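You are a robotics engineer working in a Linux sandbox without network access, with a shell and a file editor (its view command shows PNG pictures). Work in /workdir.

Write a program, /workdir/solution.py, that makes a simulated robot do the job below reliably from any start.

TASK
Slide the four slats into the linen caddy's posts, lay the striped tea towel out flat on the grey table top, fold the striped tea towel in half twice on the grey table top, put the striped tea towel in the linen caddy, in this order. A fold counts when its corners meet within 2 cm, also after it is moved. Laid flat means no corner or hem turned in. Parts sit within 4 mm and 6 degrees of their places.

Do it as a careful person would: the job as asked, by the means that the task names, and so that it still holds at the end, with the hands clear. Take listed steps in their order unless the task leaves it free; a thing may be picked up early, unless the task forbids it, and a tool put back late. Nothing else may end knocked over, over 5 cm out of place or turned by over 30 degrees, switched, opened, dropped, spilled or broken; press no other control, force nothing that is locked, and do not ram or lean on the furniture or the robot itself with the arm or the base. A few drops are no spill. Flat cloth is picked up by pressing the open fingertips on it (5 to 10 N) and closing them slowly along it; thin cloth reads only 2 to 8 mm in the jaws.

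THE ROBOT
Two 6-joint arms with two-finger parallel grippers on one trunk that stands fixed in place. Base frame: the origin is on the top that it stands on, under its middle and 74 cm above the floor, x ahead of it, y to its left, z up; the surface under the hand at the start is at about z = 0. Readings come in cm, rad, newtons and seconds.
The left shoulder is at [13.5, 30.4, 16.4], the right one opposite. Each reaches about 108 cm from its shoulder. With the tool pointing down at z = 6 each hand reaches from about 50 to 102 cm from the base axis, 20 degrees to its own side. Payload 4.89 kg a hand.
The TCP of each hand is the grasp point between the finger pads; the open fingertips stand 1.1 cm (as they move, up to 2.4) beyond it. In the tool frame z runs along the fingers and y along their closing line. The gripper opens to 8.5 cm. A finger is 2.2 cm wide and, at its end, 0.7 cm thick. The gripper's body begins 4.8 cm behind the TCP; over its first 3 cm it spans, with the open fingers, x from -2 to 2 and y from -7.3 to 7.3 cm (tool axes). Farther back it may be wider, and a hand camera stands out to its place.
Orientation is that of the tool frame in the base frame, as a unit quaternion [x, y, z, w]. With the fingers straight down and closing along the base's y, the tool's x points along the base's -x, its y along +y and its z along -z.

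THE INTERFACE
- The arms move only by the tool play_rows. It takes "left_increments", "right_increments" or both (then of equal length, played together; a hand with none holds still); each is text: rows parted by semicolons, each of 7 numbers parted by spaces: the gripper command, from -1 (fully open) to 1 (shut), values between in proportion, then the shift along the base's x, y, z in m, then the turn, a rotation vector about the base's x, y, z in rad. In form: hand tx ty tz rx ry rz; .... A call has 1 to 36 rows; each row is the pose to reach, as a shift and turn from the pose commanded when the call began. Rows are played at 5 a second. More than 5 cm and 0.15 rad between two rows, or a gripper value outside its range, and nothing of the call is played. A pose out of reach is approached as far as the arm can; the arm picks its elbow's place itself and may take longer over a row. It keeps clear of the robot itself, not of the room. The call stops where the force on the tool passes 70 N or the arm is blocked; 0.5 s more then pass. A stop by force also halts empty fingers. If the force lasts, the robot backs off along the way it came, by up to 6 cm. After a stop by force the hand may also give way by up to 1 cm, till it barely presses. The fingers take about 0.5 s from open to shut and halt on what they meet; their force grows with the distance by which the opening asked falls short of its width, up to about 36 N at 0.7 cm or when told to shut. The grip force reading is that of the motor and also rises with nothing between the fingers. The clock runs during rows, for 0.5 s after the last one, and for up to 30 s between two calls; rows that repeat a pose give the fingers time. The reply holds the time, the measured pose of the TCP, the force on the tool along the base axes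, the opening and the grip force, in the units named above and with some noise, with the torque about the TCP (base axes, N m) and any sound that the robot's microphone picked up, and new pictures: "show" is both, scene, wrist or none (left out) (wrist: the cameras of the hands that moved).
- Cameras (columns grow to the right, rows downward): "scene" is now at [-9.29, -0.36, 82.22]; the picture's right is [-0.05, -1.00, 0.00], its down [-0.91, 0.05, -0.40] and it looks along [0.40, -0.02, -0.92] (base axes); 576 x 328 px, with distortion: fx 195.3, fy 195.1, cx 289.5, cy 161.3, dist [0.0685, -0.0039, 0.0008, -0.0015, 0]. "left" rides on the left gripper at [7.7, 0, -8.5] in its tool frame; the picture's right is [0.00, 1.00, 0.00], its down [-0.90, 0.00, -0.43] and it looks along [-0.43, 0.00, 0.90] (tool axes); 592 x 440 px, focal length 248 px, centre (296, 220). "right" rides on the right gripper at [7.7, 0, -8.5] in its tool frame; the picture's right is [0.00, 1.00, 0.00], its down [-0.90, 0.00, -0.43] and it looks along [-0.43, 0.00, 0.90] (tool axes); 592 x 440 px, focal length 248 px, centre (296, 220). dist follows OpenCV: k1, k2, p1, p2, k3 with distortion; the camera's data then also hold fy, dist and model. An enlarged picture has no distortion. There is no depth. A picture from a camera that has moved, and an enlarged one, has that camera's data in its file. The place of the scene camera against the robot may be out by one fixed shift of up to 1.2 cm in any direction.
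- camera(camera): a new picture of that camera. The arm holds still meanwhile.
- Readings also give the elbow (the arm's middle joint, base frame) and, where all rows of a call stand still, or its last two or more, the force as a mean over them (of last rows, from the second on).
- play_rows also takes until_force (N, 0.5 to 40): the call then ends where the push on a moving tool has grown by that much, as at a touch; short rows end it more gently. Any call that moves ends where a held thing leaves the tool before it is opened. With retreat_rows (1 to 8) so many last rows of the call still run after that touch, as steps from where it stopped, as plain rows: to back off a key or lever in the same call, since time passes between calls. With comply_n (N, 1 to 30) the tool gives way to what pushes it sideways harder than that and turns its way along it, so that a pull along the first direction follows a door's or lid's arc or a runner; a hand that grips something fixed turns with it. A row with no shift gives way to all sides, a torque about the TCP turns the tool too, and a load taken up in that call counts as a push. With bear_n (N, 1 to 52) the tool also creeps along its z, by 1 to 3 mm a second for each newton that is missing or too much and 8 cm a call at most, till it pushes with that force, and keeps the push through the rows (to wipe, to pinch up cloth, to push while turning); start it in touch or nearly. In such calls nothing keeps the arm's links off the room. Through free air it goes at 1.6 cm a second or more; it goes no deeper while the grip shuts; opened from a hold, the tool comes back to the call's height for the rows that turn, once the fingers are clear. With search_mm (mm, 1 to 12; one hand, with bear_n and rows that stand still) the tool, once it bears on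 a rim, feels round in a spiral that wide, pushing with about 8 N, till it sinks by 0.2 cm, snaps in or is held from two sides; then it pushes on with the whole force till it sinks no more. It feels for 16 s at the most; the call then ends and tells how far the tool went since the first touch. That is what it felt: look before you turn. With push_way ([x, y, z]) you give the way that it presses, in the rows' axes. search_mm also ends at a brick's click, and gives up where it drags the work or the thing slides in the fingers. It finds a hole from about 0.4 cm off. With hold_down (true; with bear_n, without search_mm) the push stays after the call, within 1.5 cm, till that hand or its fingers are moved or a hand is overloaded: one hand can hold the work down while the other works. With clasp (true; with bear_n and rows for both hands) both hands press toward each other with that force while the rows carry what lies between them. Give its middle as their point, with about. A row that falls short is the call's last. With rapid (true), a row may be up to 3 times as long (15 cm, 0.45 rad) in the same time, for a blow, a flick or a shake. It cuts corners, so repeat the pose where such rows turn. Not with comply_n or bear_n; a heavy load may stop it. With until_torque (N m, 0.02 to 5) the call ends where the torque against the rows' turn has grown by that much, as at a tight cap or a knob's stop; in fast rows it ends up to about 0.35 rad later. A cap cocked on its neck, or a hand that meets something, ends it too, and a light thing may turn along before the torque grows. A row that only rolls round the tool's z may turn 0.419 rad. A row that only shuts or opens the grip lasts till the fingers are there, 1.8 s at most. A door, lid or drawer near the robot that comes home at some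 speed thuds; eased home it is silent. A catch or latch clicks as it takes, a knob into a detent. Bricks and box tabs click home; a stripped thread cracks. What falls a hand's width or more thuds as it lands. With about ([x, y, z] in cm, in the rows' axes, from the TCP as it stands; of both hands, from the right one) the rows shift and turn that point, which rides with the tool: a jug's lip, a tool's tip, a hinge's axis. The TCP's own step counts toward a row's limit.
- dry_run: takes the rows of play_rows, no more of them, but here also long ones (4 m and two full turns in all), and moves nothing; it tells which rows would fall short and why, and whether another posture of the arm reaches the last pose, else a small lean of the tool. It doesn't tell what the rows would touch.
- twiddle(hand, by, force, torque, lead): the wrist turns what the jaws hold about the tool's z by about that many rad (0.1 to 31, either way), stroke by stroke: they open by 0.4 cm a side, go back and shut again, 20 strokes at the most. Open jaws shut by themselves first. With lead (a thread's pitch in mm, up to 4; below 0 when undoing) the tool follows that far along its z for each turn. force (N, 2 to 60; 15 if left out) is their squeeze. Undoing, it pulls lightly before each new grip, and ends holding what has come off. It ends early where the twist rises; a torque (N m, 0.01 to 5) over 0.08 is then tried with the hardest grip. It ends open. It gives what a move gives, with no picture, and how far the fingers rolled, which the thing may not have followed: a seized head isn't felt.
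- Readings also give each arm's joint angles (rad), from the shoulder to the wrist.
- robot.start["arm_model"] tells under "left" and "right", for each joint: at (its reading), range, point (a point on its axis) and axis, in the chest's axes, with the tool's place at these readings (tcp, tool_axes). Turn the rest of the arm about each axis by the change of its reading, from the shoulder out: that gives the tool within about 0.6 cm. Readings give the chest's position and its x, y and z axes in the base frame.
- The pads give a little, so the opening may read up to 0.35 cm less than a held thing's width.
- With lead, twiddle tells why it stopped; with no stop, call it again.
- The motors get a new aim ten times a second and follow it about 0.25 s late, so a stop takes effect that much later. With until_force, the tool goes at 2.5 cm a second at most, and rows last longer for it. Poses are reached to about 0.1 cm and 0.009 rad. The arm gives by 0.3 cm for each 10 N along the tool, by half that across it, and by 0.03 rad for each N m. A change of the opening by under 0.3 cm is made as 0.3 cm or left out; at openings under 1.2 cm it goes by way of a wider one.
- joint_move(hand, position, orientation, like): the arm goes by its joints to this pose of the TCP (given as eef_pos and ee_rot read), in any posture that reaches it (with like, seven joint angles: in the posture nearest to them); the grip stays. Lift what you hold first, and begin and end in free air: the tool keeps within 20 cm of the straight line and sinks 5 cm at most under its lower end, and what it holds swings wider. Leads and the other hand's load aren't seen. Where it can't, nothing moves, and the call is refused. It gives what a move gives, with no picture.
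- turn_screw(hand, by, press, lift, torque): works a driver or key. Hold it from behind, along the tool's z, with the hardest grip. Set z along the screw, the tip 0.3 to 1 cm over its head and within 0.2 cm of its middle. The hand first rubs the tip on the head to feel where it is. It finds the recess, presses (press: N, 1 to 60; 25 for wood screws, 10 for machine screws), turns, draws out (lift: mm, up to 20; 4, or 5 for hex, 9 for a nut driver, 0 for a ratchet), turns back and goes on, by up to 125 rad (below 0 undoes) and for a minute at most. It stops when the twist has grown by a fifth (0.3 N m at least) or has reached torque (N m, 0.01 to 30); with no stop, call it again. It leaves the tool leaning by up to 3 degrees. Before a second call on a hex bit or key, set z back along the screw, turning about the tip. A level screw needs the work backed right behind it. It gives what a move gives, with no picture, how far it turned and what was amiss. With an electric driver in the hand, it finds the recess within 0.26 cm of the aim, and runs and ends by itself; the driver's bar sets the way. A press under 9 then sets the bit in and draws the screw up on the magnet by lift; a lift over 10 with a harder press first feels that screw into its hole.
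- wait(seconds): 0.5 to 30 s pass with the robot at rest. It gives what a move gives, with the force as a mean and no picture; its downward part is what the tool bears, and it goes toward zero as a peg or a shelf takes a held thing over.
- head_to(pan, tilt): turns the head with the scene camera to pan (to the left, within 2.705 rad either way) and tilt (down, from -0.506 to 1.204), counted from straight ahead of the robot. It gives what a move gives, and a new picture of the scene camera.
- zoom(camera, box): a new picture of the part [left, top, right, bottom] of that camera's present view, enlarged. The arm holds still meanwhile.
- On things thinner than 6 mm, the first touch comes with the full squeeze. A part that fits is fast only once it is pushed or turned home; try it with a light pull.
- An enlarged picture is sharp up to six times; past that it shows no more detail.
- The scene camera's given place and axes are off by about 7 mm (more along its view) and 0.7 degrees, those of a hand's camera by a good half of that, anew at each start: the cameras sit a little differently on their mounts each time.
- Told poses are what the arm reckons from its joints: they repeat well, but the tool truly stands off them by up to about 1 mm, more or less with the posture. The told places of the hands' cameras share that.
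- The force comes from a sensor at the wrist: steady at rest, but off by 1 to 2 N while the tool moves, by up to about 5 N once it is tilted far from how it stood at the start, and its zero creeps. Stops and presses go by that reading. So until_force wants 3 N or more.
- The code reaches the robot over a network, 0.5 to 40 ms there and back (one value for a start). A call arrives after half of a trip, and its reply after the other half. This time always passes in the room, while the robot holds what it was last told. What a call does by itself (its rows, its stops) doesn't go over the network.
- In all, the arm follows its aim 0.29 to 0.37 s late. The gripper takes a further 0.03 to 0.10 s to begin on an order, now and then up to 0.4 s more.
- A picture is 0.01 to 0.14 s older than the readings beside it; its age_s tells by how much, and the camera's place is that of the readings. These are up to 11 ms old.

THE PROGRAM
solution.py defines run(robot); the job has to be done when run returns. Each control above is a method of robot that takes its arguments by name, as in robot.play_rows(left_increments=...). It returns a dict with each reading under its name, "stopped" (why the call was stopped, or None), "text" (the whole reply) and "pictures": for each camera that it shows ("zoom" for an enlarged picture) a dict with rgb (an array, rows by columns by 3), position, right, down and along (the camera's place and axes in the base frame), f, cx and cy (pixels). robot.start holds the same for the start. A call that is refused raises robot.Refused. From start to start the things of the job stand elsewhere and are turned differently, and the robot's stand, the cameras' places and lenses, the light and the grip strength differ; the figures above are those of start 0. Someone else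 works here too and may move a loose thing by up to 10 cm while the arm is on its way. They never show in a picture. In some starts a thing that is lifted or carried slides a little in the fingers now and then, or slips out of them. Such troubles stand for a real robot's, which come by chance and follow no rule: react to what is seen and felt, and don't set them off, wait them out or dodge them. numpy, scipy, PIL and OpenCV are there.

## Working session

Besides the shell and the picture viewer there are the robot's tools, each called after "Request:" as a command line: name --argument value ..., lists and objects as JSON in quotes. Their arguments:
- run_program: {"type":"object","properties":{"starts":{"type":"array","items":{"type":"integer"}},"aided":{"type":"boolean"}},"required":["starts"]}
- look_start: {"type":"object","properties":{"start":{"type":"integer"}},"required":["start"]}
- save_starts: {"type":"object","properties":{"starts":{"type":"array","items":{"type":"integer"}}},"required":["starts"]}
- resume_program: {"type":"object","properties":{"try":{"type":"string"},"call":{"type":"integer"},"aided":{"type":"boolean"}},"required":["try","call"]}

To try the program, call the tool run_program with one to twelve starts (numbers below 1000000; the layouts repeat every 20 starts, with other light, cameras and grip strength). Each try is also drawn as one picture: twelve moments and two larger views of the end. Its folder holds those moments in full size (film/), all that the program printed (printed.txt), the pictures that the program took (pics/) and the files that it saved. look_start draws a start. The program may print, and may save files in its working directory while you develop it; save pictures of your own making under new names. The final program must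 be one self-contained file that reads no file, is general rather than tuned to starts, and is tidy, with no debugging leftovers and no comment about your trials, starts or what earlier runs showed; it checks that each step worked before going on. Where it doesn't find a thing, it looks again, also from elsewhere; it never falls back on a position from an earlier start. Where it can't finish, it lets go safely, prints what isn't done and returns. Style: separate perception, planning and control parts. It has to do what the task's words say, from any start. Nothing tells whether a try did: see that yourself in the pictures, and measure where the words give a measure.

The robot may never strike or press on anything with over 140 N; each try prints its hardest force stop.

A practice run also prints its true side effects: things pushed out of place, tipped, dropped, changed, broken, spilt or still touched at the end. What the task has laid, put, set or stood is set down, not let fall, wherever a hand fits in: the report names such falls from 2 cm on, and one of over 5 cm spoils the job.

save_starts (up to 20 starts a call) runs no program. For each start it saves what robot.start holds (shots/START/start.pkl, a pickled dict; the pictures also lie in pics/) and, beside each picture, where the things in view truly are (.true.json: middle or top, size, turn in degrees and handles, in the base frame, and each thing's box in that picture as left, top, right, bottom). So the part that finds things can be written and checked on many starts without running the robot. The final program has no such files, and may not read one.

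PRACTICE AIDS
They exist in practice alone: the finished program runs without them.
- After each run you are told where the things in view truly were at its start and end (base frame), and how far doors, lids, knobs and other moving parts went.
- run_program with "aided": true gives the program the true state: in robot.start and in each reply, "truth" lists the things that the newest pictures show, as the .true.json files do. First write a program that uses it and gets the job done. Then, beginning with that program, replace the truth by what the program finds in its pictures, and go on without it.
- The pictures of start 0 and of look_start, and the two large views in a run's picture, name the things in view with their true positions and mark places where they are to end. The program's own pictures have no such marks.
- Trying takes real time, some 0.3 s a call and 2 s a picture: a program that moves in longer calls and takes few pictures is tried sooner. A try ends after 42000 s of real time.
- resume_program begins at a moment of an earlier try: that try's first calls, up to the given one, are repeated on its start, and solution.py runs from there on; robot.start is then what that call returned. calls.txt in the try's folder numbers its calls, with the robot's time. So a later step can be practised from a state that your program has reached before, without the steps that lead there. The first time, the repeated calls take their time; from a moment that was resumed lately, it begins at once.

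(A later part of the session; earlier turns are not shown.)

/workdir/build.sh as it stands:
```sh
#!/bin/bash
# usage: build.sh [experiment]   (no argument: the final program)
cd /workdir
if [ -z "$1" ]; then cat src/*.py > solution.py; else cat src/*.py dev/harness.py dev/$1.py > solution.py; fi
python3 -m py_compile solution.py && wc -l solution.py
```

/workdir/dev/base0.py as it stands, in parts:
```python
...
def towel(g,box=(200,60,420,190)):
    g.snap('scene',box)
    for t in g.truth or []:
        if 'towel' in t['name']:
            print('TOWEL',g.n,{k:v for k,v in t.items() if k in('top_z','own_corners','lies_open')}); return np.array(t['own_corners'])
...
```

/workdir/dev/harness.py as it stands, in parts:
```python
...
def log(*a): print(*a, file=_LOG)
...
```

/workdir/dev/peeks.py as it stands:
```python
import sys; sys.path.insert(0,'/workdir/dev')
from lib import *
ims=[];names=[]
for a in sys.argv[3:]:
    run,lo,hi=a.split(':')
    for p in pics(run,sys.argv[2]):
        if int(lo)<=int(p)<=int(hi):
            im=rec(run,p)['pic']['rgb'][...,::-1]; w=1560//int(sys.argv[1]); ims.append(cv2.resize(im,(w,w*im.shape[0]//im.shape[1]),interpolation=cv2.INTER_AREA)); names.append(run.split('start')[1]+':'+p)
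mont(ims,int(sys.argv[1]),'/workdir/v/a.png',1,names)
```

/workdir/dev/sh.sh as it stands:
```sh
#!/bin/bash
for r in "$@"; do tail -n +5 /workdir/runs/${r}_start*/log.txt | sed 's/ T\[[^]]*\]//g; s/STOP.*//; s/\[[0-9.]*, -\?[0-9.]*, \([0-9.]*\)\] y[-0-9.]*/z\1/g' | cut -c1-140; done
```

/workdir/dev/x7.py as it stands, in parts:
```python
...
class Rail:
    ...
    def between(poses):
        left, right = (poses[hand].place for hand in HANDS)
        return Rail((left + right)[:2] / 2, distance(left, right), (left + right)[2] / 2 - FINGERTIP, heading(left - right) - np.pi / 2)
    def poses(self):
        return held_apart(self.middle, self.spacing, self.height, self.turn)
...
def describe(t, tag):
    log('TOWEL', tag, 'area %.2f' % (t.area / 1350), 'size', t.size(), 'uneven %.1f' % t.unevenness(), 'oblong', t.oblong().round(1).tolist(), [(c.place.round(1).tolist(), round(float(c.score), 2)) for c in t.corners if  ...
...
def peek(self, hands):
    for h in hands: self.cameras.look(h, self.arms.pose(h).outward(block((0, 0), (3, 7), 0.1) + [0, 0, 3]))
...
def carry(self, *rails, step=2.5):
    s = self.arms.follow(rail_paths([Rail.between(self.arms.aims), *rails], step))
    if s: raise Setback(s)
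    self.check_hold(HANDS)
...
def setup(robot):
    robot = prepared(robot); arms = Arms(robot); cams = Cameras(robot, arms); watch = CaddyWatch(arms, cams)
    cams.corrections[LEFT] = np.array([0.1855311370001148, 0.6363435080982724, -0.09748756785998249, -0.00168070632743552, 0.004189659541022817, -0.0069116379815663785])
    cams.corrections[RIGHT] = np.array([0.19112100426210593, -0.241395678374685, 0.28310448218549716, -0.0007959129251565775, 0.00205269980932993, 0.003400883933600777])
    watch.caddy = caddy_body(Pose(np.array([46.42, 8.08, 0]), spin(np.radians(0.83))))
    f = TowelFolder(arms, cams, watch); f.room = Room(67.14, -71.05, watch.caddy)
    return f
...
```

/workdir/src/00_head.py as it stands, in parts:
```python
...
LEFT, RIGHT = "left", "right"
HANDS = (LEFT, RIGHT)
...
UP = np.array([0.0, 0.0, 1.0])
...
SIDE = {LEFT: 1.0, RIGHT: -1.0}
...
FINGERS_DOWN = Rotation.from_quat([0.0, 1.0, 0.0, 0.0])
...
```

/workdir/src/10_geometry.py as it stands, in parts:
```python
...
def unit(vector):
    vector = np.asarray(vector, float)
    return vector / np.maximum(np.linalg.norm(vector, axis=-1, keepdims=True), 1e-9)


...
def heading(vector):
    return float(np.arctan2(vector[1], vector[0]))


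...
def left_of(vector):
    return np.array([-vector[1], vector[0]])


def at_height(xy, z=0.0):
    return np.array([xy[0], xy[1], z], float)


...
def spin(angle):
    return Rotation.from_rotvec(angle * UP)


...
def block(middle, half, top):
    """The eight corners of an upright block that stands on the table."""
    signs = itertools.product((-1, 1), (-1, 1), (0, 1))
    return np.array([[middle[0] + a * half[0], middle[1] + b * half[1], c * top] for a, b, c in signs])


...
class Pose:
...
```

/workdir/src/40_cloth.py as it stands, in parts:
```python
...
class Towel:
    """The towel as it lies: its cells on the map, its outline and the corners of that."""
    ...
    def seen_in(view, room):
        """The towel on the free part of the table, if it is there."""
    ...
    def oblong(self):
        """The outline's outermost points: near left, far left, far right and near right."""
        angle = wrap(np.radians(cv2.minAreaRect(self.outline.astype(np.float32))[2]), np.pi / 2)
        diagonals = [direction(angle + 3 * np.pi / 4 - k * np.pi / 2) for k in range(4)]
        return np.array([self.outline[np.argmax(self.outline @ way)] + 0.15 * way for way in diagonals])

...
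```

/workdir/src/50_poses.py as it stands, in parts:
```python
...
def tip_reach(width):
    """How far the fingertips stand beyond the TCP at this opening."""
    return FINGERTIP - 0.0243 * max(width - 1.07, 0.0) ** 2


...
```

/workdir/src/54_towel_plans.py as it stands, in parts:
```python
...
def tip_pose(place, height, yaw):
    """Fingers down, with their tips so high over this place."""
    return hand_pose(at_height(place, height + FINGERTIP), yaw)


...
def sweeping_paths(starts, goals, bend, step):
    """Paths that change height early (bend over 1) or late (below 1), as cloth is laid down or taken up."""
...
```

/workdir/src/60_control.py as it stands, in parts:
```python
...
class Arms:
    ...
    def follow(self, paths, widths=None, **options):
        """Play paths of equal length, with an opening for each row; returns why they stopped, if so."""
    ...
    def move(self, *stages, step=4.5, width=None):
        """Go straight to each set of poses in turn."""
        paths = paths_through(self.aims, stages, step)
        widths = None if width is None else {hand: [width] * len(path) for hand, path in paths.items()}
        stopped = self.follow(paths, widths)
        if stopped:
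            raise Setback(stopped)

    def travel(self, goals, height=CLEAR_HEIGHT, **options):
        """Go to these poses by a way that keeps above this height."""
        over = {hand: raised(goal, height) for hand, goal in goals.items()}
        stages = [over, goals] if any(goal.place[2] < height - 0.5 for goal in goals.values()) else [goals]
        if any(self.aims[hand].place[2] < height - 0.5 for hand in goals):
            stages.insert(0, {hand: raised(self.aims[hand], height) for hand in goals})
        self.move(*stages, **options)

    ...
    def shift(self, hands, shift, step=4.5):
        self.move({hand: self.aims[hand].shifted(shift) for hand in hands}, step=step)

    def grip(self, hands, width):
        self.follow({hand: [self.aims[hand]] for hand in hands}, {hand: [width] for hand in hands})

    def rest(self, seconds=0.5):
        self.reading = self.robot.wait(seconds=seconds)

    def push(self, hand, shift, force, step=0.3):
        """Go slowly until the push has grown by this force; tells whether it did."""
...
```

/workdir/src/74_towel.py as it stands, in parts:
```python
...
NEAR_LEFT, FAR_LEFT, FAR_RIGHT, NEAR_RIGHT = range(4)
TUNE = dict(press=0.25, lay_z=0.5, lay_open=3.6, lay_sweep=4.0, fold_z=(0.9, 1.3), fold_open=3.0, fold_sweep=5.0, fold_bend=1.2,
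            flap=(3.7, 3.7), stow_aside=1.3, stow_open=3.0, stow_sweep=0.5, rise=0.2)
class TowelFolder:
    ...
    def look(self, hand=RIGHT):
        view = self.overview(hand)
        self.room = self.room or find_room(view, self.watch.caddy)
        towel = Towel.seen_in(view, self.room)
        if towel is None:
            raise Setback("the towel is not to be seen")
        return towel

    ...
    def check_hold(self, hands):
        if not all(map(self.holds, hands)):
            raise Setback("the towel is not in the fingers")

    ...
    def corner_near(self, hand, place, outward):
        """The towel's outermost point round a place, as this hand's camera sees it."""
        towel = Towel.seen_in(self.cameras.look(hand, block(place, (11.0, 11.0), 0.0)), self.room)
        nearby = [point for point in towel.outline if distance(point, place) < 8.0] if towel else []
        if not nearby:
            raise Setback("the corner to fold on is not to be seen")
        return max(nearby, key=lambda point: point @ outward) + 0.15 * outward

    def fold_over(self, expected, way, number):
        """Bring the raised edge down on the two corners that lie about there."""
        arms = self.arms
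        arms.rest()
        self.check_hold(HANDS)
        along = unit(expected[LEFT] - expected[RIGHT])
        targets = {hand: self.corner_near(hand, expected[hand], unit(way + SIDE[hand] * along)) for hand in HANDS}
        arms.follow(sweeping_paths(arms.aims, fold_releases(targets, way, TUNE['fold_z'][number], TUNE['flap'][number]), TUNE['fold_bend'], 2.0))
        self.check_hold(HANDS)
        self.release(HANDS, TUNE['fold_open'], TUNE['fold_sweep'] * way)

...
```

View /workdir/v/a.png

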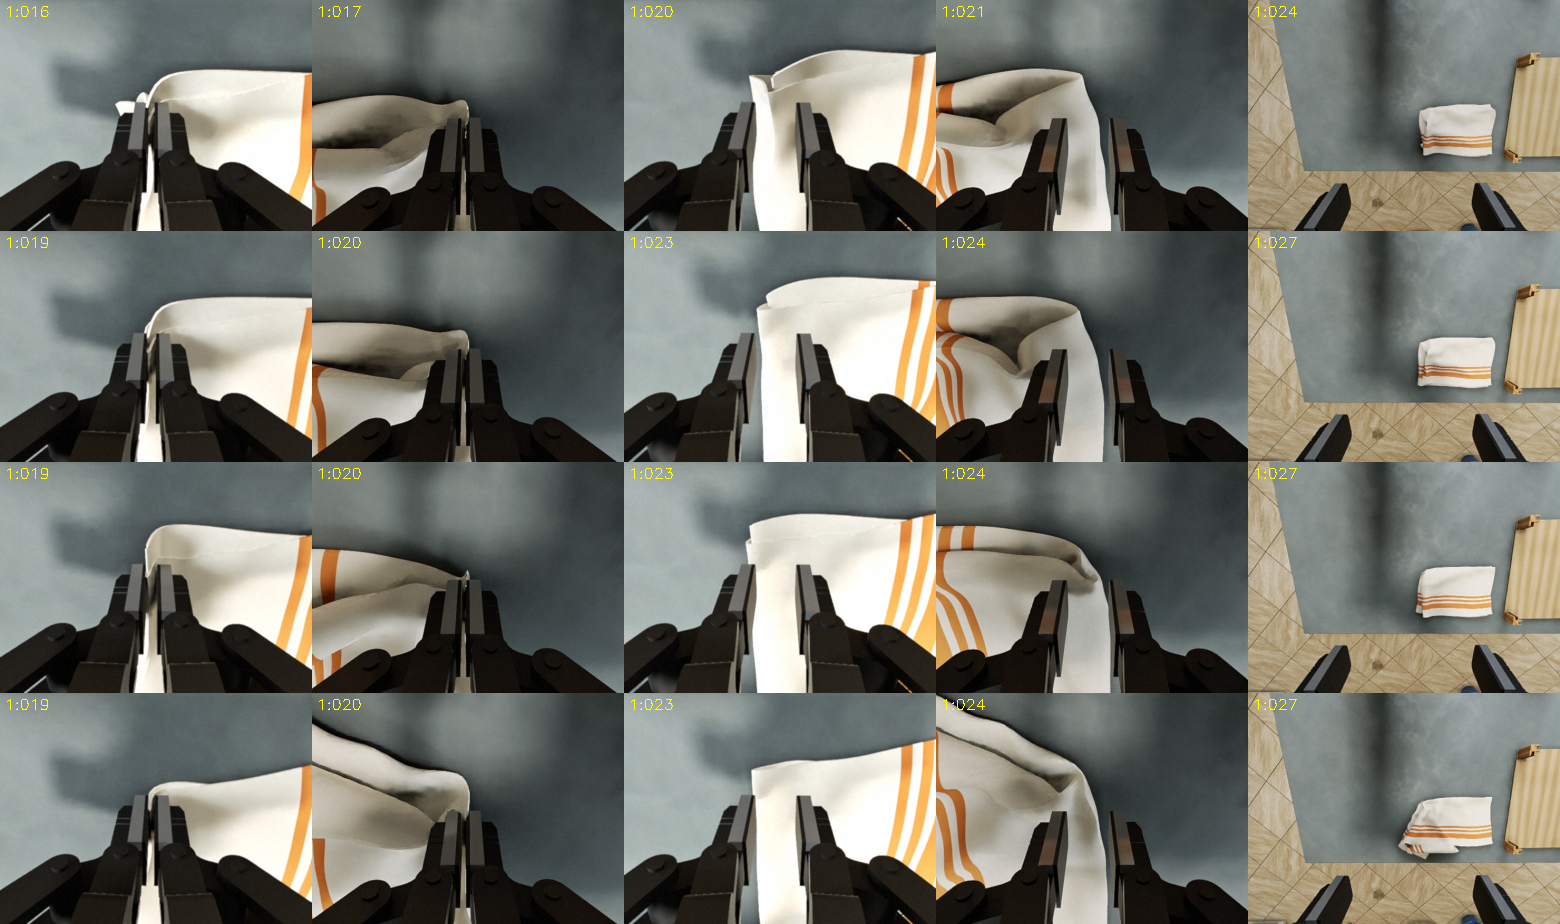

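```bash
cd /workdir && sed '/^P = dict/,$d' dev/x6.py > dev/base6.py && cat >> dev/base6.py <<'E'
def rake_pose(pin, outward, yaw, width, dip, height):
    """The inner fingertip at the pin, the outer one so much lower."""
    roll = min(dip / (width + 0.35), P.get('maxroll', 0.08))
    tilt = Rotation.from_rotvec(roll * at_height(left_of(outward)))
    tip = at_height(pin, height)
    return Pose(tip + tilt.apply(at_height(width / 2 * outward, tip_reach(width))), tilt * spin(yaw) * FINGERS_DOWN)
def rake(self, spots, dip):
    """spots: hand -> (point on the edge, outward, yaw)"""
    arms = self.arms; w = P['L'] + P['out']
    def pose(h, width, height): e, o, yaw = spots[h]; return rake_pose(e - P['L'] * o, o, yaw, width, dip, height)
    arms.travel({h: pose(h, w, 2.0) for h in spots}, width=w)
    level = {}
    for h in spots:
        arms.push(h, -2.8 * UP, 4.0); level[h] = arms.aims[h].place[2] - pose(h, w, 0).place[2]
    log('LEVEL', level)
    widths = np.linspace(w, P['stop'], int((w - P['stop']) / P['step']) + 1)
    ws = [w, w, *widths, widths[-1]]; cmd = [w, w, w, *widths]
    paths = {h: [pose(h, x, level[h] - P['press'] - 0.02 * (k % 2)) for k, x in enumerate(ws)] for h in spots}
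    for a, b in ((0, 3), (3, 7), (7, 99)) if P.get('split') else ((0, 99),):
        arms.follow({h: paths[h][a:b] for h in spots}, {h: cmd[a:b] for h in spots})
        if P.get('split'): peek(self, spots)
    if P['stop']:
        arms.move({h: pose(h, P['stop'], level[h]) for h in spots}); arms.grip(spots, 0.0)
    arms.shift(spots, 1.5 * UP); peek(self, spots)
    self.check_hold(spots)
def fold2(self, towel):
    arms, c = self.arms, towel.oblong()
    along = unit(c[FAR_LEFT] - c[NEAR_LEFT]); out = left_of(along)
    spots = {LEFT: (c[FAR_LEFT] - P['aside'] * along - 0.3 * out, out, heading(-along)), RIGHT: (c[NEAR_LEFT] + P['aside'] * along - 0.3 * out, out, heading(along))}
    rake(self, spots, P['dip'])
    rail = Rail.between(arms.aims)
    top = Rail(np.array([rail.middle[0], self.room.left - 5.0]), rail.spacing, 17.0, rail.turn)
    carry(self, top, replace(top, middle=top.middle - 1.0 * out, height=11.0), step=2.0)
    arms.rest()
    expected = {h: top.middle + SIDE[h] * 11.25 * along - 12.0 * out for h in HANDS}
    targets = {h: self.corner_near(h, expected[h], unit(SIDE[h] * along - out)) for h in HANDS}
    log('TARGETS', targets, 'expected', expected)
    along = unit(targets[LEFT] - targets[RIGHT]); out = left_of(along)
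    goal = Rail(targets[LEFT] - (P['aside'] + rail.spacing / 2) * along + P['flap'] * out, rail.spacing, P['z'], heading(along) - np.pi / 2)
    arms.follow(sweeping_paths(arms.aims, goal.poses(), 1.2, 2.0)); peek(self, HANDS)
    arms.grip(HANDS, P['open']); peek(self, HANDS)
    for d in P['sweeps']: arms.shift(HANDS, at_height(-d * out), step=1.0); peek(self, HANDS)
    arms.shift(HANDS, 3 * UP); peek(self, HANDS)
def quick(f): return describe(Towel.seen_in(f.cameras.look(RIGHT, block((47.0, -36.0), (28.0, 40.0), 0.0)), f.room), '')
N = int(os.path.basename(os.getcwd())[:3])
E
cat dev/base6.py > dev/x7.py; cat >> dev/x7.py <<'E'
P = dict(press=0.3, L=4.2, out=0.9, step=0.4, stop=1.0, dip=0.2, aside=1.6, flap=4.0, z=0.9, open=3.0, sweeps=(2.0, 2.0, 2.5), split=True)
def go(robot):
    f = setup(robot); log(P); fold2(f, quick(f)); f.look()
E
./build.sh x7
```

```text
1828 solution.py
```

Request:
resume_program --try "016_start1" --call 122 --aided true

```text
start 1: the program ran to its end; ended at 281 s after 47 calls; force stops 0; side effects: none; picture: runs/035_start1/film.png
truly, at the start (base frame, cm): linen caddy middle [46.4, 8.1, 3.2], turned 91.0 degrees; long green slat middle [46.7, 23.8, 3.3], turned -177.0 degrees; short green slat middle [46.6, 27.2, 3.3], turned -177.0 degrees; short green slat middle [46.4, 30.5, 3.3], turned -177.0 degrees; long green slat middle [46.2, 33.9, 3.3], turned -177.0 degrees; striped tea towel middle [44.3, -27.4, 2.1], its own corners [[32.4, -29.8, 0.1], [35.9, -20.3, 0.1], [41.0, -20.1, 0.1], [53.1, -34.0, 0.1]], 21% lying open; grey table top top [27.0, -11.0, 0.0], turned 90.0 degrees; linen caddy top [46.4, 8.1, 0.8], turned 91.0 degrees; slat rack middle [46.5, 28.9, 1.1], turned 93.0 degrees
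truly, at the end (base frame, cm): linen caddy middle [46.4, 8.1, 3.2], turned 91.0 degrees; long green slat middle [46.7, 23.8, 3.3], turned -177.0 degrees; short green slat middle [46.6, 27.2, 3.3], turned -177.0 degrees; short green slat middle [46.4, 30.5, 3.3], turned -177.0 degrees; long green slat middle [46.2, 33.9, 3.3], turned -177.0 degrees; striped tea towel middle [43.3, -21.2, 0.5], its own corners [[55.9, -28.0, 1.0], [53.9, -28.2, 1.1], [52.7, -26.3, 1.1], [55.3, -28.0, 0.1]], 28% lying open; grey table top top [27.0, -11.0, 0.0], turned 90.0 degrees; linen caddy top [46.4, 8.1, 0.8], turned 91.0 degrees; slat rack middle [46.5, 28.9, 1.1], turned 93.0 degrees
```

```bash
cd /workdir; tail -n +5 runs/035_start1/log.txt | grep -v "PIC right.*peek" | cut -c1-230; python3 dev/peeks.py 6 '' 035_start1:6:100
```

```text
{'press': 0.3, 'L': 4.2, 'out': 0.9, 'step': 0.4, 'stop': 1.0, 'dip': 0.2, 'aside': 1.6, 'flap': 4.0, 'z': 0.9, 'open': 3.0, 'sweeps': (2.0, 2.0, 2.5), 'split': True}
#5 PIC right go/quick/look ([[56.4, -38.6, 2.5], [57.4, -8.4, 1.3], [57.1, -8.4, 0.4], [56.2, -39.6, 0.1]], 0.52, 2.5)
TOWEL  area 0.55 size [23.41 31.31 23.42 31.65] uneven 1.1 oblong [[34.5, -6.8], [57.9, -7.8], [57.4, -39.1], [33.9, -38.5]] [([34.1, -38.4], 1.06), ([57.3, -39.0], 0.94), ([57.8, -7.9], 0.99), ([34.6, -7.0], 1.06)]
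#6 t=239.9 go/fold2/rake/travel/move | l [56.26, -9.64, 4.01] y177.6 F[-0.7, 0.6, 0.3] T[-0.06, -0.14, 0.02] op5.12 | r [35.99, -8.76, 3.94] y-2.2 F[0.5, 0.9, -0.1] T[-0.12, 0.08, 0.02] op5.12 
#7 t=242.2 go/fold2/rake/push | l [56.28, -9.68, 2.23] y177.6 F[-0.3, 0.6, 1.7] T[-0.07, 0.0, 0.04] op5.12 STOP stopped in row 9 (left hand): the force on the tool changed by as much as was asked; the c
#8 t=244.5 go/fold2/rake/push | r [36.05, -8.74, 2.21] y-2.2 F[0.5, 0.6, 0.7] T[-0.07, 0.04, 0.01] op5.12 STOP stopped in row 9 (right hand): the force on the tool changed by as much as was asked; the 
LEVEL {'left': np.float64(0.2695946493424206), 'right': np.float64(0.2495946493424206)}
#9 t=245.8 go/fold2/rake | l [56.28, -9.7, 2.19] y177.5 F[-1.4, 0.8, 5.8] T[-0.07, 0.03, 0.05] op5.17 | r [36.05, -8.7, 2.17] y-2.2 F[-1.2, 0.2, 7.3] T[0.04, 0.07, 0.02] op5.17 
#10 PIC left go/fold2/rake/peek/look ([[56.4, -38.6, 2.5], [57.4, -8.5, 1.4], [57.1, -8.4, 0.4], [56.2, -39.6, 0.1]], 0.52, 2.5)
#12 t=247.3 go/fold2/rake | l [56.27, -10.4, 2.42] y177.5 F[-0.7, 2.3, 4.6] T[-0.07, 0.01, 0.01] op3.88 | r [35.99, -9.37, 2.37] y-2.2 F[1.3, 3.5, 5.1] T[0.15, 0.14, -0.06] op3.84 
#13 PIC left go/fold2/rake/peek/look ([[56.5, -38.5, 2.5], [57.4, -8.7, 1.5], [57.1, -8.7, 0.7], [56.2, -39.6, 0.1]], 0.52, 2.5)
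#15 t=250.9 go/fold2/rake | l [56.19, -11.62, 2.63] y177.6 F[-0.7, 1.0, 5.2] T[-0.12, 0.04, 0.02] op0.95 | r [36.0, -10.7, 2.55] y-2.0 F[0.2, -0.5, 6.4] T[-0.09, 0.02, 0.0] op0.88 
#16 PIC left go/fold2/rake/peek/look ([[56.5, -38.5, 2.5], [56.7, -11.9, 3.4], [55.8, -11.5, 1.3], [56.2, -39.6, 0.1]], 0.48, 3.4)
#18 t=251.8 go/fold2/rake/move | l [56.17, -11.6, 2.7] y177.6 F[-0.5, 0.5, 0.2] T[-0.09, 0.0, 0.03] op0.95 | r [35.93, -10.69, 2.65] y-2.1 F[0.8, 0.5, 0.4] T[-0.08, -0.01, 0.01] op0.83 
#19 t=257.5 go/fold2/rake/grip | l [56.16, -11.6, 2.73] y177.6 F[-0.3, 0.7, 0.3] T[-0.1, 0.04, 0.03] op0.27 | r [35.94, -10.69, 2.67] y-2.1 F[0.7, 0.4, 0.5] T[-0.05, 0.0, 0.04] op0.44 
#20 t=258.4 go/fold2/rake/shift/move | l [56.17, -11.61, 4.18] y177.6 F[-0.3, 0.2, -0.7] T[-0.04, -0.03, 0.01] op0.27 | r [35.92, -10.69, 4.1] y-2.1 F[0.7, 0.4, -1.0] T[-0.07, 0.08, -0.02] op0.44 
#21 PIC left go/fold2/rake/peek/look ([[56.1, -38.3, 2.5], [56.6, -11.6, 4.9], [55.8, -11.6, 2.9], [55.8, -39.3, 0.1]], 0.47, 4.9)
#23 t=262.7 go/fold2/carry | l [56.17, -10.32, 13.51] y177.6 F[-0.4, 0.0, -0.4] T[-0.02, -0.04, 0.02] op0.27 | r [35.87, -9.4, 13.43] y-2.1 F[0.7, 0.5, -0.3] T[-0.06, 0.08, 0.01] op0.44 
#24 t=263.7 go/fold2/rest | l [56.17, -10.31, 13.5] y177.6 F[-0.4, 0.0, -0.4] T[0.0, -0.04, 0.02] op0.27 | r [35.87, -9.39, 13.44] y-2.1 F[0.7, 0.5, 0.0] T[-0.06, 0.1, 0.01] op0.44 
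#25 PIC left go/fold2/corner_near/look ([[55.6, -26.6, 2.5], [56.6, -10.4, 14.2], [55.8, -10.2, 12.2], [55.2, -27.6, 0.1]], 0.32, 14.2)
#26 PIC right go/fold2/corner_near/look ([[55.6, -26.6, 2.5], [56.6, -10.4, 14.2], [55.8, -10.2, 12.2], [55.2, -27.6, 0.1]], 0.32, 14.2)
TARGETS {'left': array([ 54.76, -28.58]), 'right': array([ 34.  , -28.15])} expected {'left': array([ 56.75, -21.34]), 'right': array([ 34.27, -20.4 ])}
#27 t=267.4 go/fold2 | l [53.27, -24.57, 3.42] y178.6 F[-0.5, 0.9, 0.8] T[-0.06, -0.04, 0.01] op0.27 | r [33.06, -24.08, 3.36] y-1.0 F[0.8, 1.4, 1.3] T[-0.06, 0.04, 0.0] op0.44 
#28 PIC left go/fold2/peek/look ([[55.5, -26.9, 2.6], [53.8, -24.6, 4.2], [52.9, -24.5, 2.1], [55.3, -28.0, 0.1]], 0.27, 4.2)
#30 t=268.6 go/fold2/grip | l [53.28, -24.58, 3.31] y178.6 F[-0.3, 0.5, 0.0] T[-0.07, -0.07, 0.03] op2.99 | r [33.06, -24.08, 3.35] y-1.0 F[0.3, 0.8, -0.4] T[-0.12, 0.05, -0.02] op3.04 
#31 PIC left go/fold2/peek/look ([[55.6, -27.4, 2.2], [53.2, -25.5, 3.8], [52.3, -25.2, 1.8], [55.3, -28.0, 0.1]], 0.27, 3.8)
#33 t=269.9 go/fold2/shift/move | l [53.27, -26.54, 3.33] y178.6 F[-0.1, 0.4, -0.2] T[-0.05, -0.05, 0.01] op2.99 | r [33.07, -26.08, 3.37] y-1.0 F[-0.4, 1.1, -0.2] T[-0.14, -0.04, -0.03] op3.04 
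#34 PIC left go/fold2/peek/look ([[55.9, -28.0, 0.8], [53.7, -27.9, 2.0], [52.2, -26.0, 1.3], [55.3, -28.0, 0.1]], 0.28, 3.7)
#36 t=271.2 go/fold2/shift/move | l [53.19, -28.6, 3.42] y178.6 F[-0.1, 0.2, -0.1] T[-0.02, -0.01, 0.04] op2.99 | r [33.0, -28.13, 3.36] y-1.0 F[-0.4, 0.7, -0.1] T[-0.08, -0.01, -0.01] op3.04 
#37 PIC left go/fold2/peek/look ([[55.9, -28.0, 1.0], [53.9, -28.2, 1.0], [52.3, -26.2, 0.9], [55.3, -28.0, 0.1]], 0.28, 2.2)
#39 t=272.8 go/fold2/shift/move | l [53.2, -31.08, 3.35] y178.6 F[-0.3, 0.3, -0.4] T[-0.05, -0.05, 0.03] op2.99 | r [32.88, -30.59, 3.32] y-1.0 F[-0.1, 0.8, -0.3] T[-0.07, 0.02, -0.01] op3.04 
#40 PIC left go/fold2/peek/look ([[55.9, -28.0, 1.0], [53.9, -28.2, 1.1], [52.7, -26.3, 1.1], [55.3, -28.0, 0.1]], 0.28, 2.1)
#42 t=273.7 go/fold2/shift/move | l [53.19, -31.07, 6.36] y178.6 F[-0.2, 0.3, -0.3] T[-0.06, -0.07, 0.03] op2.99 | r [32.88, -30.57, 6.31] y-1.0 F[0.1, 0.9, -0.3] T[-0.12, 0.02, -0.03] op3.04 
#43 PIC left go/fold2/peek/look ([[55.9, -28.0, 1.0], [53.9, -28.2, 1.1], [52.7, -26.3, 1.1], [55.3, -28.0, 0.1]], 0.28, 2.1)
#45 t=280.2 go/look/overview/travel/move | l [48.09, 41.96, 29.99] y-0.1 F[0.2, -0.1, -0.8] T[0.03, 0.03, 0.01] op8.52 | r [49.39, -32.91, 44.44] y-0.0 F[-0.4, 0.1, -0.9] T[-0.02, -0.02, -0.01] op8.52 
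#46 t=281.2 go/look/overview/rest | l [48.09, 41.94, 29.99] y-0.1 F[-0.1, -0.2, -0.7] T[0.03, -0.01, 0.0] op8.52 | r [49.38, -32.91, 44.43] y-0.0 F[-0.5, 0.3, -0.7] T[-0.06, -0.04, 0.0] op8.52 
#47 PIC right go/look/overview/look ([[55.9, -28.0, 1.0], [53.9, -28.2, 1.1], [52.7, -26.3, 1.1], [55.3, -28.0, 0.1]], 0.28, 2.1)
TOWEL  area 0.30 size [23.43 16.69 24.22 14.85] uneven 1.1 oblong [[31.1, -14.5], [54.3, -11.6], [56.3, -28.2], [32.1, -29.3]] [([56.2, -28.1], 0.6)]
```

View /workdir/v/a.png

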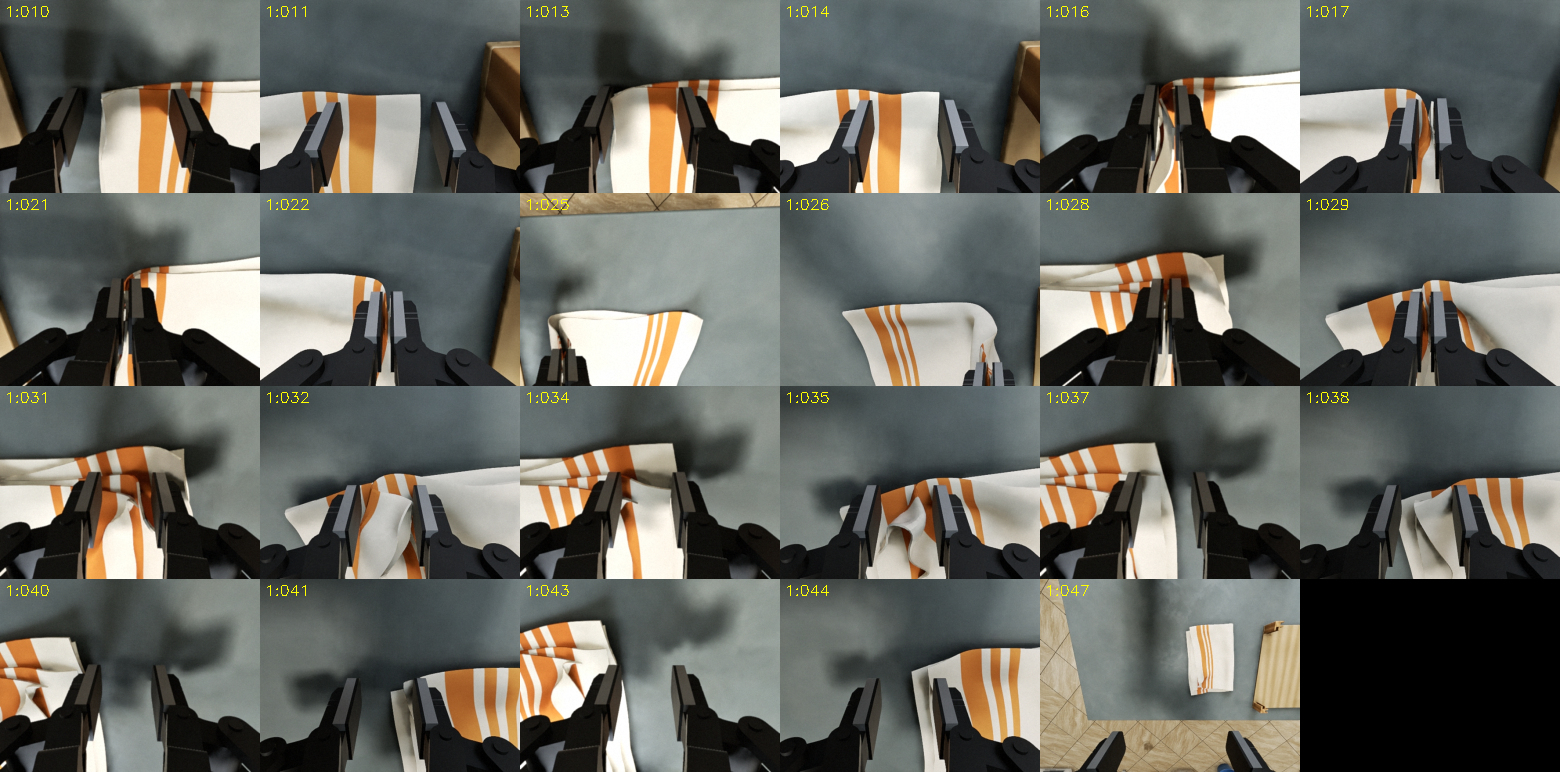

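```bash
cd /workdir && grep -h "overview" runs/015_start0/log.txt runs/015_start2/log.txt | grep PIC | cut -c1-200; cat dev/base6.py > dev/x7.py; cat >> dev/x7.py <<'E'
P = dict(press=0.25, aside=(2.5, 1.5), w=(4.7, 5.0), z=(0.6, 0.9))
TUNE['rise'] = 0.0
def go(robot):
    f = setup(robot); arms = f.arms; log(P); c = quick(f).oblong()
    def tip(x, y, z): return {RIGHT: tip_pose([x, y], z, np.pi / 2)}
    def see(): arms.shift([RIGHT], 3 * UP); peek(f, [RIGHT])
    arms.travel(tip(35, -52.2, 0.4), width=0.3); arms.move(tip(29.0, -52.2, 0.4), step=1.0); see()
    arms.travel(tip(35, -9.2, 0.4)); arms.move(tip(30.0, -9.2, 0.4), step=1.0); arms.push(RIGHT, -1 * UP, 4.0); arms.shift([RIGHT], -0.25 * UP); arms.rest(1.0); see()
    arms.travel(tip(60.2, -52.6, 2.5)); arms.push(RIGHT, -3 * UP, 4.0); see()
    arms.travel(tip(59.2, -52.6, 1.5)); arms.push(RIGHT, -3 * UP, 4.0); arms.shift([RIGHT], -0.25 * UP); arms.rest(5.0); see()
    f.look()
E
./build.sh x7
```

```text
#3 PIC scene go/search/overview/look ([[32.4, -19.8, 0.1], [35.9, -10.3, 0.1], [41.0, -10.1, 0.1], [53.1, -24.0, 0.1]], 0.21, 6.2)
#30 PIC right go/spread/look/overview/look ([[32.4, -19.8, 0.1], [35.9, -10.3, 0.1], [41.0, -10.1, 0.1], [53.1, -24.0, 0.1]], 0.21, 6.2)
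#41 PIC left go/spread/find_hem/look/overview/look ([[43.2, -40.2, 0.1], [44.1, -58.4, 0.6], [37.4, -25.0, 0.1], [54.3, -12.5, 0.4]], 0.46, 3.7)
#52 PIC right go/spread/look/overview/look ([[43.2, -40.3, 0.1], [43.7, -58.7, 0.1], [37.3, -25.1, 0.1], [54.1, -12.6, 0.3]], 0.47, 3.6)
#63 PIC left go/spread/find_hem/look/overview/look ([[41.1, -37.7, 0.1], [44.0, -57.1, 1.1], [39.6, -14.8, 0.1], [54.1, -16.1, 0.2]], 0.43, 4.6)
#87 PIC right go/spread/find_hem/look/overview/look ([[64.2, -47.6, 0.1], [35.0, -45.9, 0.1], [37.3, -1.0, 0.4], [65.1, -2.2, 1.8]], 0.98, 1.8)
#109 PIC left go/spread/find_hem/look/overview/look ([[37.5, -54.8, 0.4], [58.4, -39.7, 2.2], [34.2, -2.5, 0.5], [59.4, -17.4, 1.7]], 0.59, 2.2)
#134 PIC right go/spread/look/overview/look ([[35.3, -45.9, 1.5], [64.8, -45.1, 2.1], [64.9, 0.5, 0.9], [34.4, -0.9, 0.1]], 0.99, 2.1)
#159 PIC right go/spread/look/overview/look ([[36.2, -45.4, 1.1], [66.3, -44.8, 2.0], [66.7, 0.8, 0.9], [36.0, -0.9, 0.1]], 1.0, 2.0)
#179 PIC right go/look/overview/look ([[33.2, -25.4, 0.1], [64.0, -23.3, 1.8], [62.9, -24.0, 0.1], [32.6, -24.9, 0.6]], 0.52, 1.8)
#199 PIC right go/look/overview/look ([[41.9, -14.8, 0.6], [63.3, -23.6, 0.9], [61.8, -24.7, 0.1], [64.1, -22.1, 1.1]], 0.29, 3.8)
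#3 PIC scene go/search/overview/look ([[32.4, -29.8, 0.1], [35.9, -20.3, 0.1], [41.0, -20.1, 0.1], [53.1, -34.0, 0.1]], 0.21, 6.2)
#30 PIC right go/spread/look/overview/look ([[32.4, -29.8, 0.1], [35.9, -20.3, 0.1], [41.0, -20.1, 0.1], [53.1, -34.0, 0.1]], 0.21, 6.2)
#41 PIC left go/spread/find_hem/look/overview/look ([[43.1, -41.1, 0.4], [44.0, -65.9, 0.6], [39.1, -24.3, 0.1], [51.0, -19.1, 0.1]], 0.4, 4.4)
#68 PIC right go/spread/look/overview/look ([[59.4, -54.9, 0.1], [30.8, -53.5, 0.1], [30.0, -8.3, 0.1], [61.1, -9.0, 0.2]], 1.0, 1.6)
#80 PIC right go/spread/look/overview/look ([[60.2, -54.8, 0.1], [30.4, -53.8, 0.1], [31.8, -7.9, 0.1], [62.6, -9.5, 0.2]], 1.0, 1.2)
1836 solution.py
```

Request:
resume_program --try "015_start1" --call 92 --aided true

```text
start 1: the program ran to its end; ended at 218 s after 29 calls; force stops 0; side effects: none; picture: runs/036_start1/film.png
truly, at the start (base frame, cm): linen caddy middle [46.4, 8.1, 3.2], turned 91.0 degrees; long green slat middle [46.7, 23.8, 3.3], turned -177.0 degrees; short green slat middle [46.6, 27.2, 3.3], turned -177.0 degrees; short green slat middle [46.4, 30.5, 3.3], turned -177.0 degrees; long green slat middle [46.2, 33.9, 3.3], turned -177.0 degrees; striped tea towel middle [44.3, -27.4, 2.1], its own corners [[32.4, -29.8, 0.1], [35.9, -20.3, 0.1], [41.0, -20.1, 0.1], [53.1, -34.0, 0.1]], 21% lying open; grey table top top [27.0, -11.0, 0.0], turned 90.0 degrees; linen caddy top [46.4, 8.1, 0.8], turned 91.0 degrees; slat rack middle [46.5, 28.9, 1.1], turned 93.0 degrees
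truly, at the end (base frame, cm): linen caddy middle [46.4, 8.1, 3.2], turned 91.0 degrees; long green slat middle [46.7, 23.8, 3.3], turned -177.0 degrees; short green slat middle [46.6, 27.2, 3.3], turned -177.0 degrees; short green slat middle [46.4, 30.5, 3.3], turned -177.0 degrees; long green slat middle [46.2, 33.9, 3.3], turned -177.0 degrees; striped tea towel middle [45.7, -30.0, 0.1], its own corners [[29.8, -52.8, 1.2], [60.8, -53.3, 0.9], [60.6, -7.5, 0.1], [29.3, -8.2, 0.9]], 99% lying open; grey table top top [27.0, -11.0, 0.0], turned 90.0 degrees; linen caddy top [46.4, 8.1, 0.8], turned 91.0 degrees; slat rack middle [46.5, 28.9, 1.1], turned 93.0 degrees
```

```bash
cd /workdir; dev/sh.sh 036
```

```text
{'press': 0.25, 'aside': (2.5, 1.5), 'w': (4.7, 5.0), 'z': (0.6, 0.9)}
#5 PIC right go/quick/look ([[30.5, -52.8, 1.6], [60.6, -53.3, 1.2], [60.6, -7.5, 0.1], [30.2, -8.7, 1.9]], 0.99, 1.9)
TOWEL  area 1.07 size [31.02 46.22 31.03 45.57] uneven 1.4 oblong [[29.8, -7.9], [60.8, -7.6], [61.2, -53.8], [30.2, -53.4]] [([30.3, -53.3]
#6 t=177.7 go/travel/move | r z2.87 F[0.5, 0.4, 0.4] op0.41 
#7 t=180.2 go/move | r z2.82 F[1.0, 0.7, -0.1] op0.41 
#8 t=181.1 go/see/shift/move | r z5.88 F[0.3, 0.9, -0.6] op0.41 
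#9 PIC right go/see/peek/look ([[29.8, -52.8, 1.2], [60.6, -53.3, 1.2], [60.6, -7.5, 0.1], [30.2, -8.7, 1.9]], 0.99, 1.9)
#10 t=185.8 go/travel/move | r z2.85 F[0.2, 1.4, 0.0] op0.41 
#11 t=188.1 go/move | r z2.83 F[0.4, -0.1, -0.4] op0.41 
#12 t=189.3 go/push | r z2.63 F[-0.2, 0.1, 1.2] op0.41 
#13 t=190.2 go/shift/move | r z2.6 F[-1.1, -0.6, 7.3] op0.36 
#14 t=191.7 go/rest | l z29.95 F[-0.4, 0.2, -0.6] op8.48 | r z2.59 F[-1.1, -1.5, 12.6] op0.36 
#15 t=193.3 go/see/shift/move | r z5.36 F[0.2, 0.5, -0.9] op0.2 
#16 PIC right go/see/peek/look ([[29.8, -52.8, 1.2], [60.6, -53.3, 1.2], [60.6, -7.5, 0.1], [29.3, -8.2, 0.9]], 0.99, 1.2)
#17 t=198.2 go/travel/move | r z4.91 F[0.1, 0.6, 0.6] op0.2 
#18 t=200.7 go/push | r z2.61 F[0.2, 0.4, 1.5] op0.2 
#19 t=201.6 go/see/shift/move | r z5.58 F[-0.1, 0.8, -0.7] op0.2 
#20 PIC right go/see/peek/look ([[29.8, -52.8, 1.2], [60.7, -53.3, 1.0], [60.6, -7.5, 0.1], [29.3, -8.2, 0.9]], 0.99, 1.2)
#21 t=203.9 go/travel/move | r z3.93 F[0.1, 0.1, 0.0] op0.2 
#22 t=205.8 go/push | r z2.61 F[0.1, 0.4, 1.4] op0.2 
#23 t=206.7 go/shift/move | r z2.58 F[1.2, 0.4, 6.4] op0.2 
#24 t=212.2 go/rest | l z29.94 F[-0.4, 0.1, -0.5] op8.48 | r z2.58 F[1.4, 0.4, 6.5] op0.2 
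#25 t=213.1 go/see/shift/move | r z5.3 F[0.0, 0.5, -0.5] op0.2 
#26 PIC right go/see/peek/look ([[29.8, -52.8, 1.2], [60.8, -53.3, 0.9], [60.6, -7.5, 0.1], [29.3, -8.2, 0.9]], 0.99, 1.2)
#27 t=217.4 go/look/overview/travel/move | l z30.05 F[-0.4, 0.0, -0.4] op8.48 | r z44.44 F[-0.5, 0.4, -1.2] op8.52 
#28 t=218.4 go/look/overview/rest | l z30.05 F[-0.3, 0.0, -0.3] op8.48 | r z44.43 F[-0.5, 0.4, -1.1] op8.52 
#29 PIC right go/look/overview/look ([[29.8, -52.8, 1.2], [60.8, -53.3, 0.9], [60.6, -7.5, 0.1], [29.3, -8.2, 0.9]], 0.99, 1.2)
TOWEL  area 1.07 size [31.59 46.05 31.8  45.66] uneven 1.5 oblong [[29.2, -7.8], [60.8, -7.6], [61.3, -53.7], [29.5, -53.4]] [([29.7, -53.3]
```

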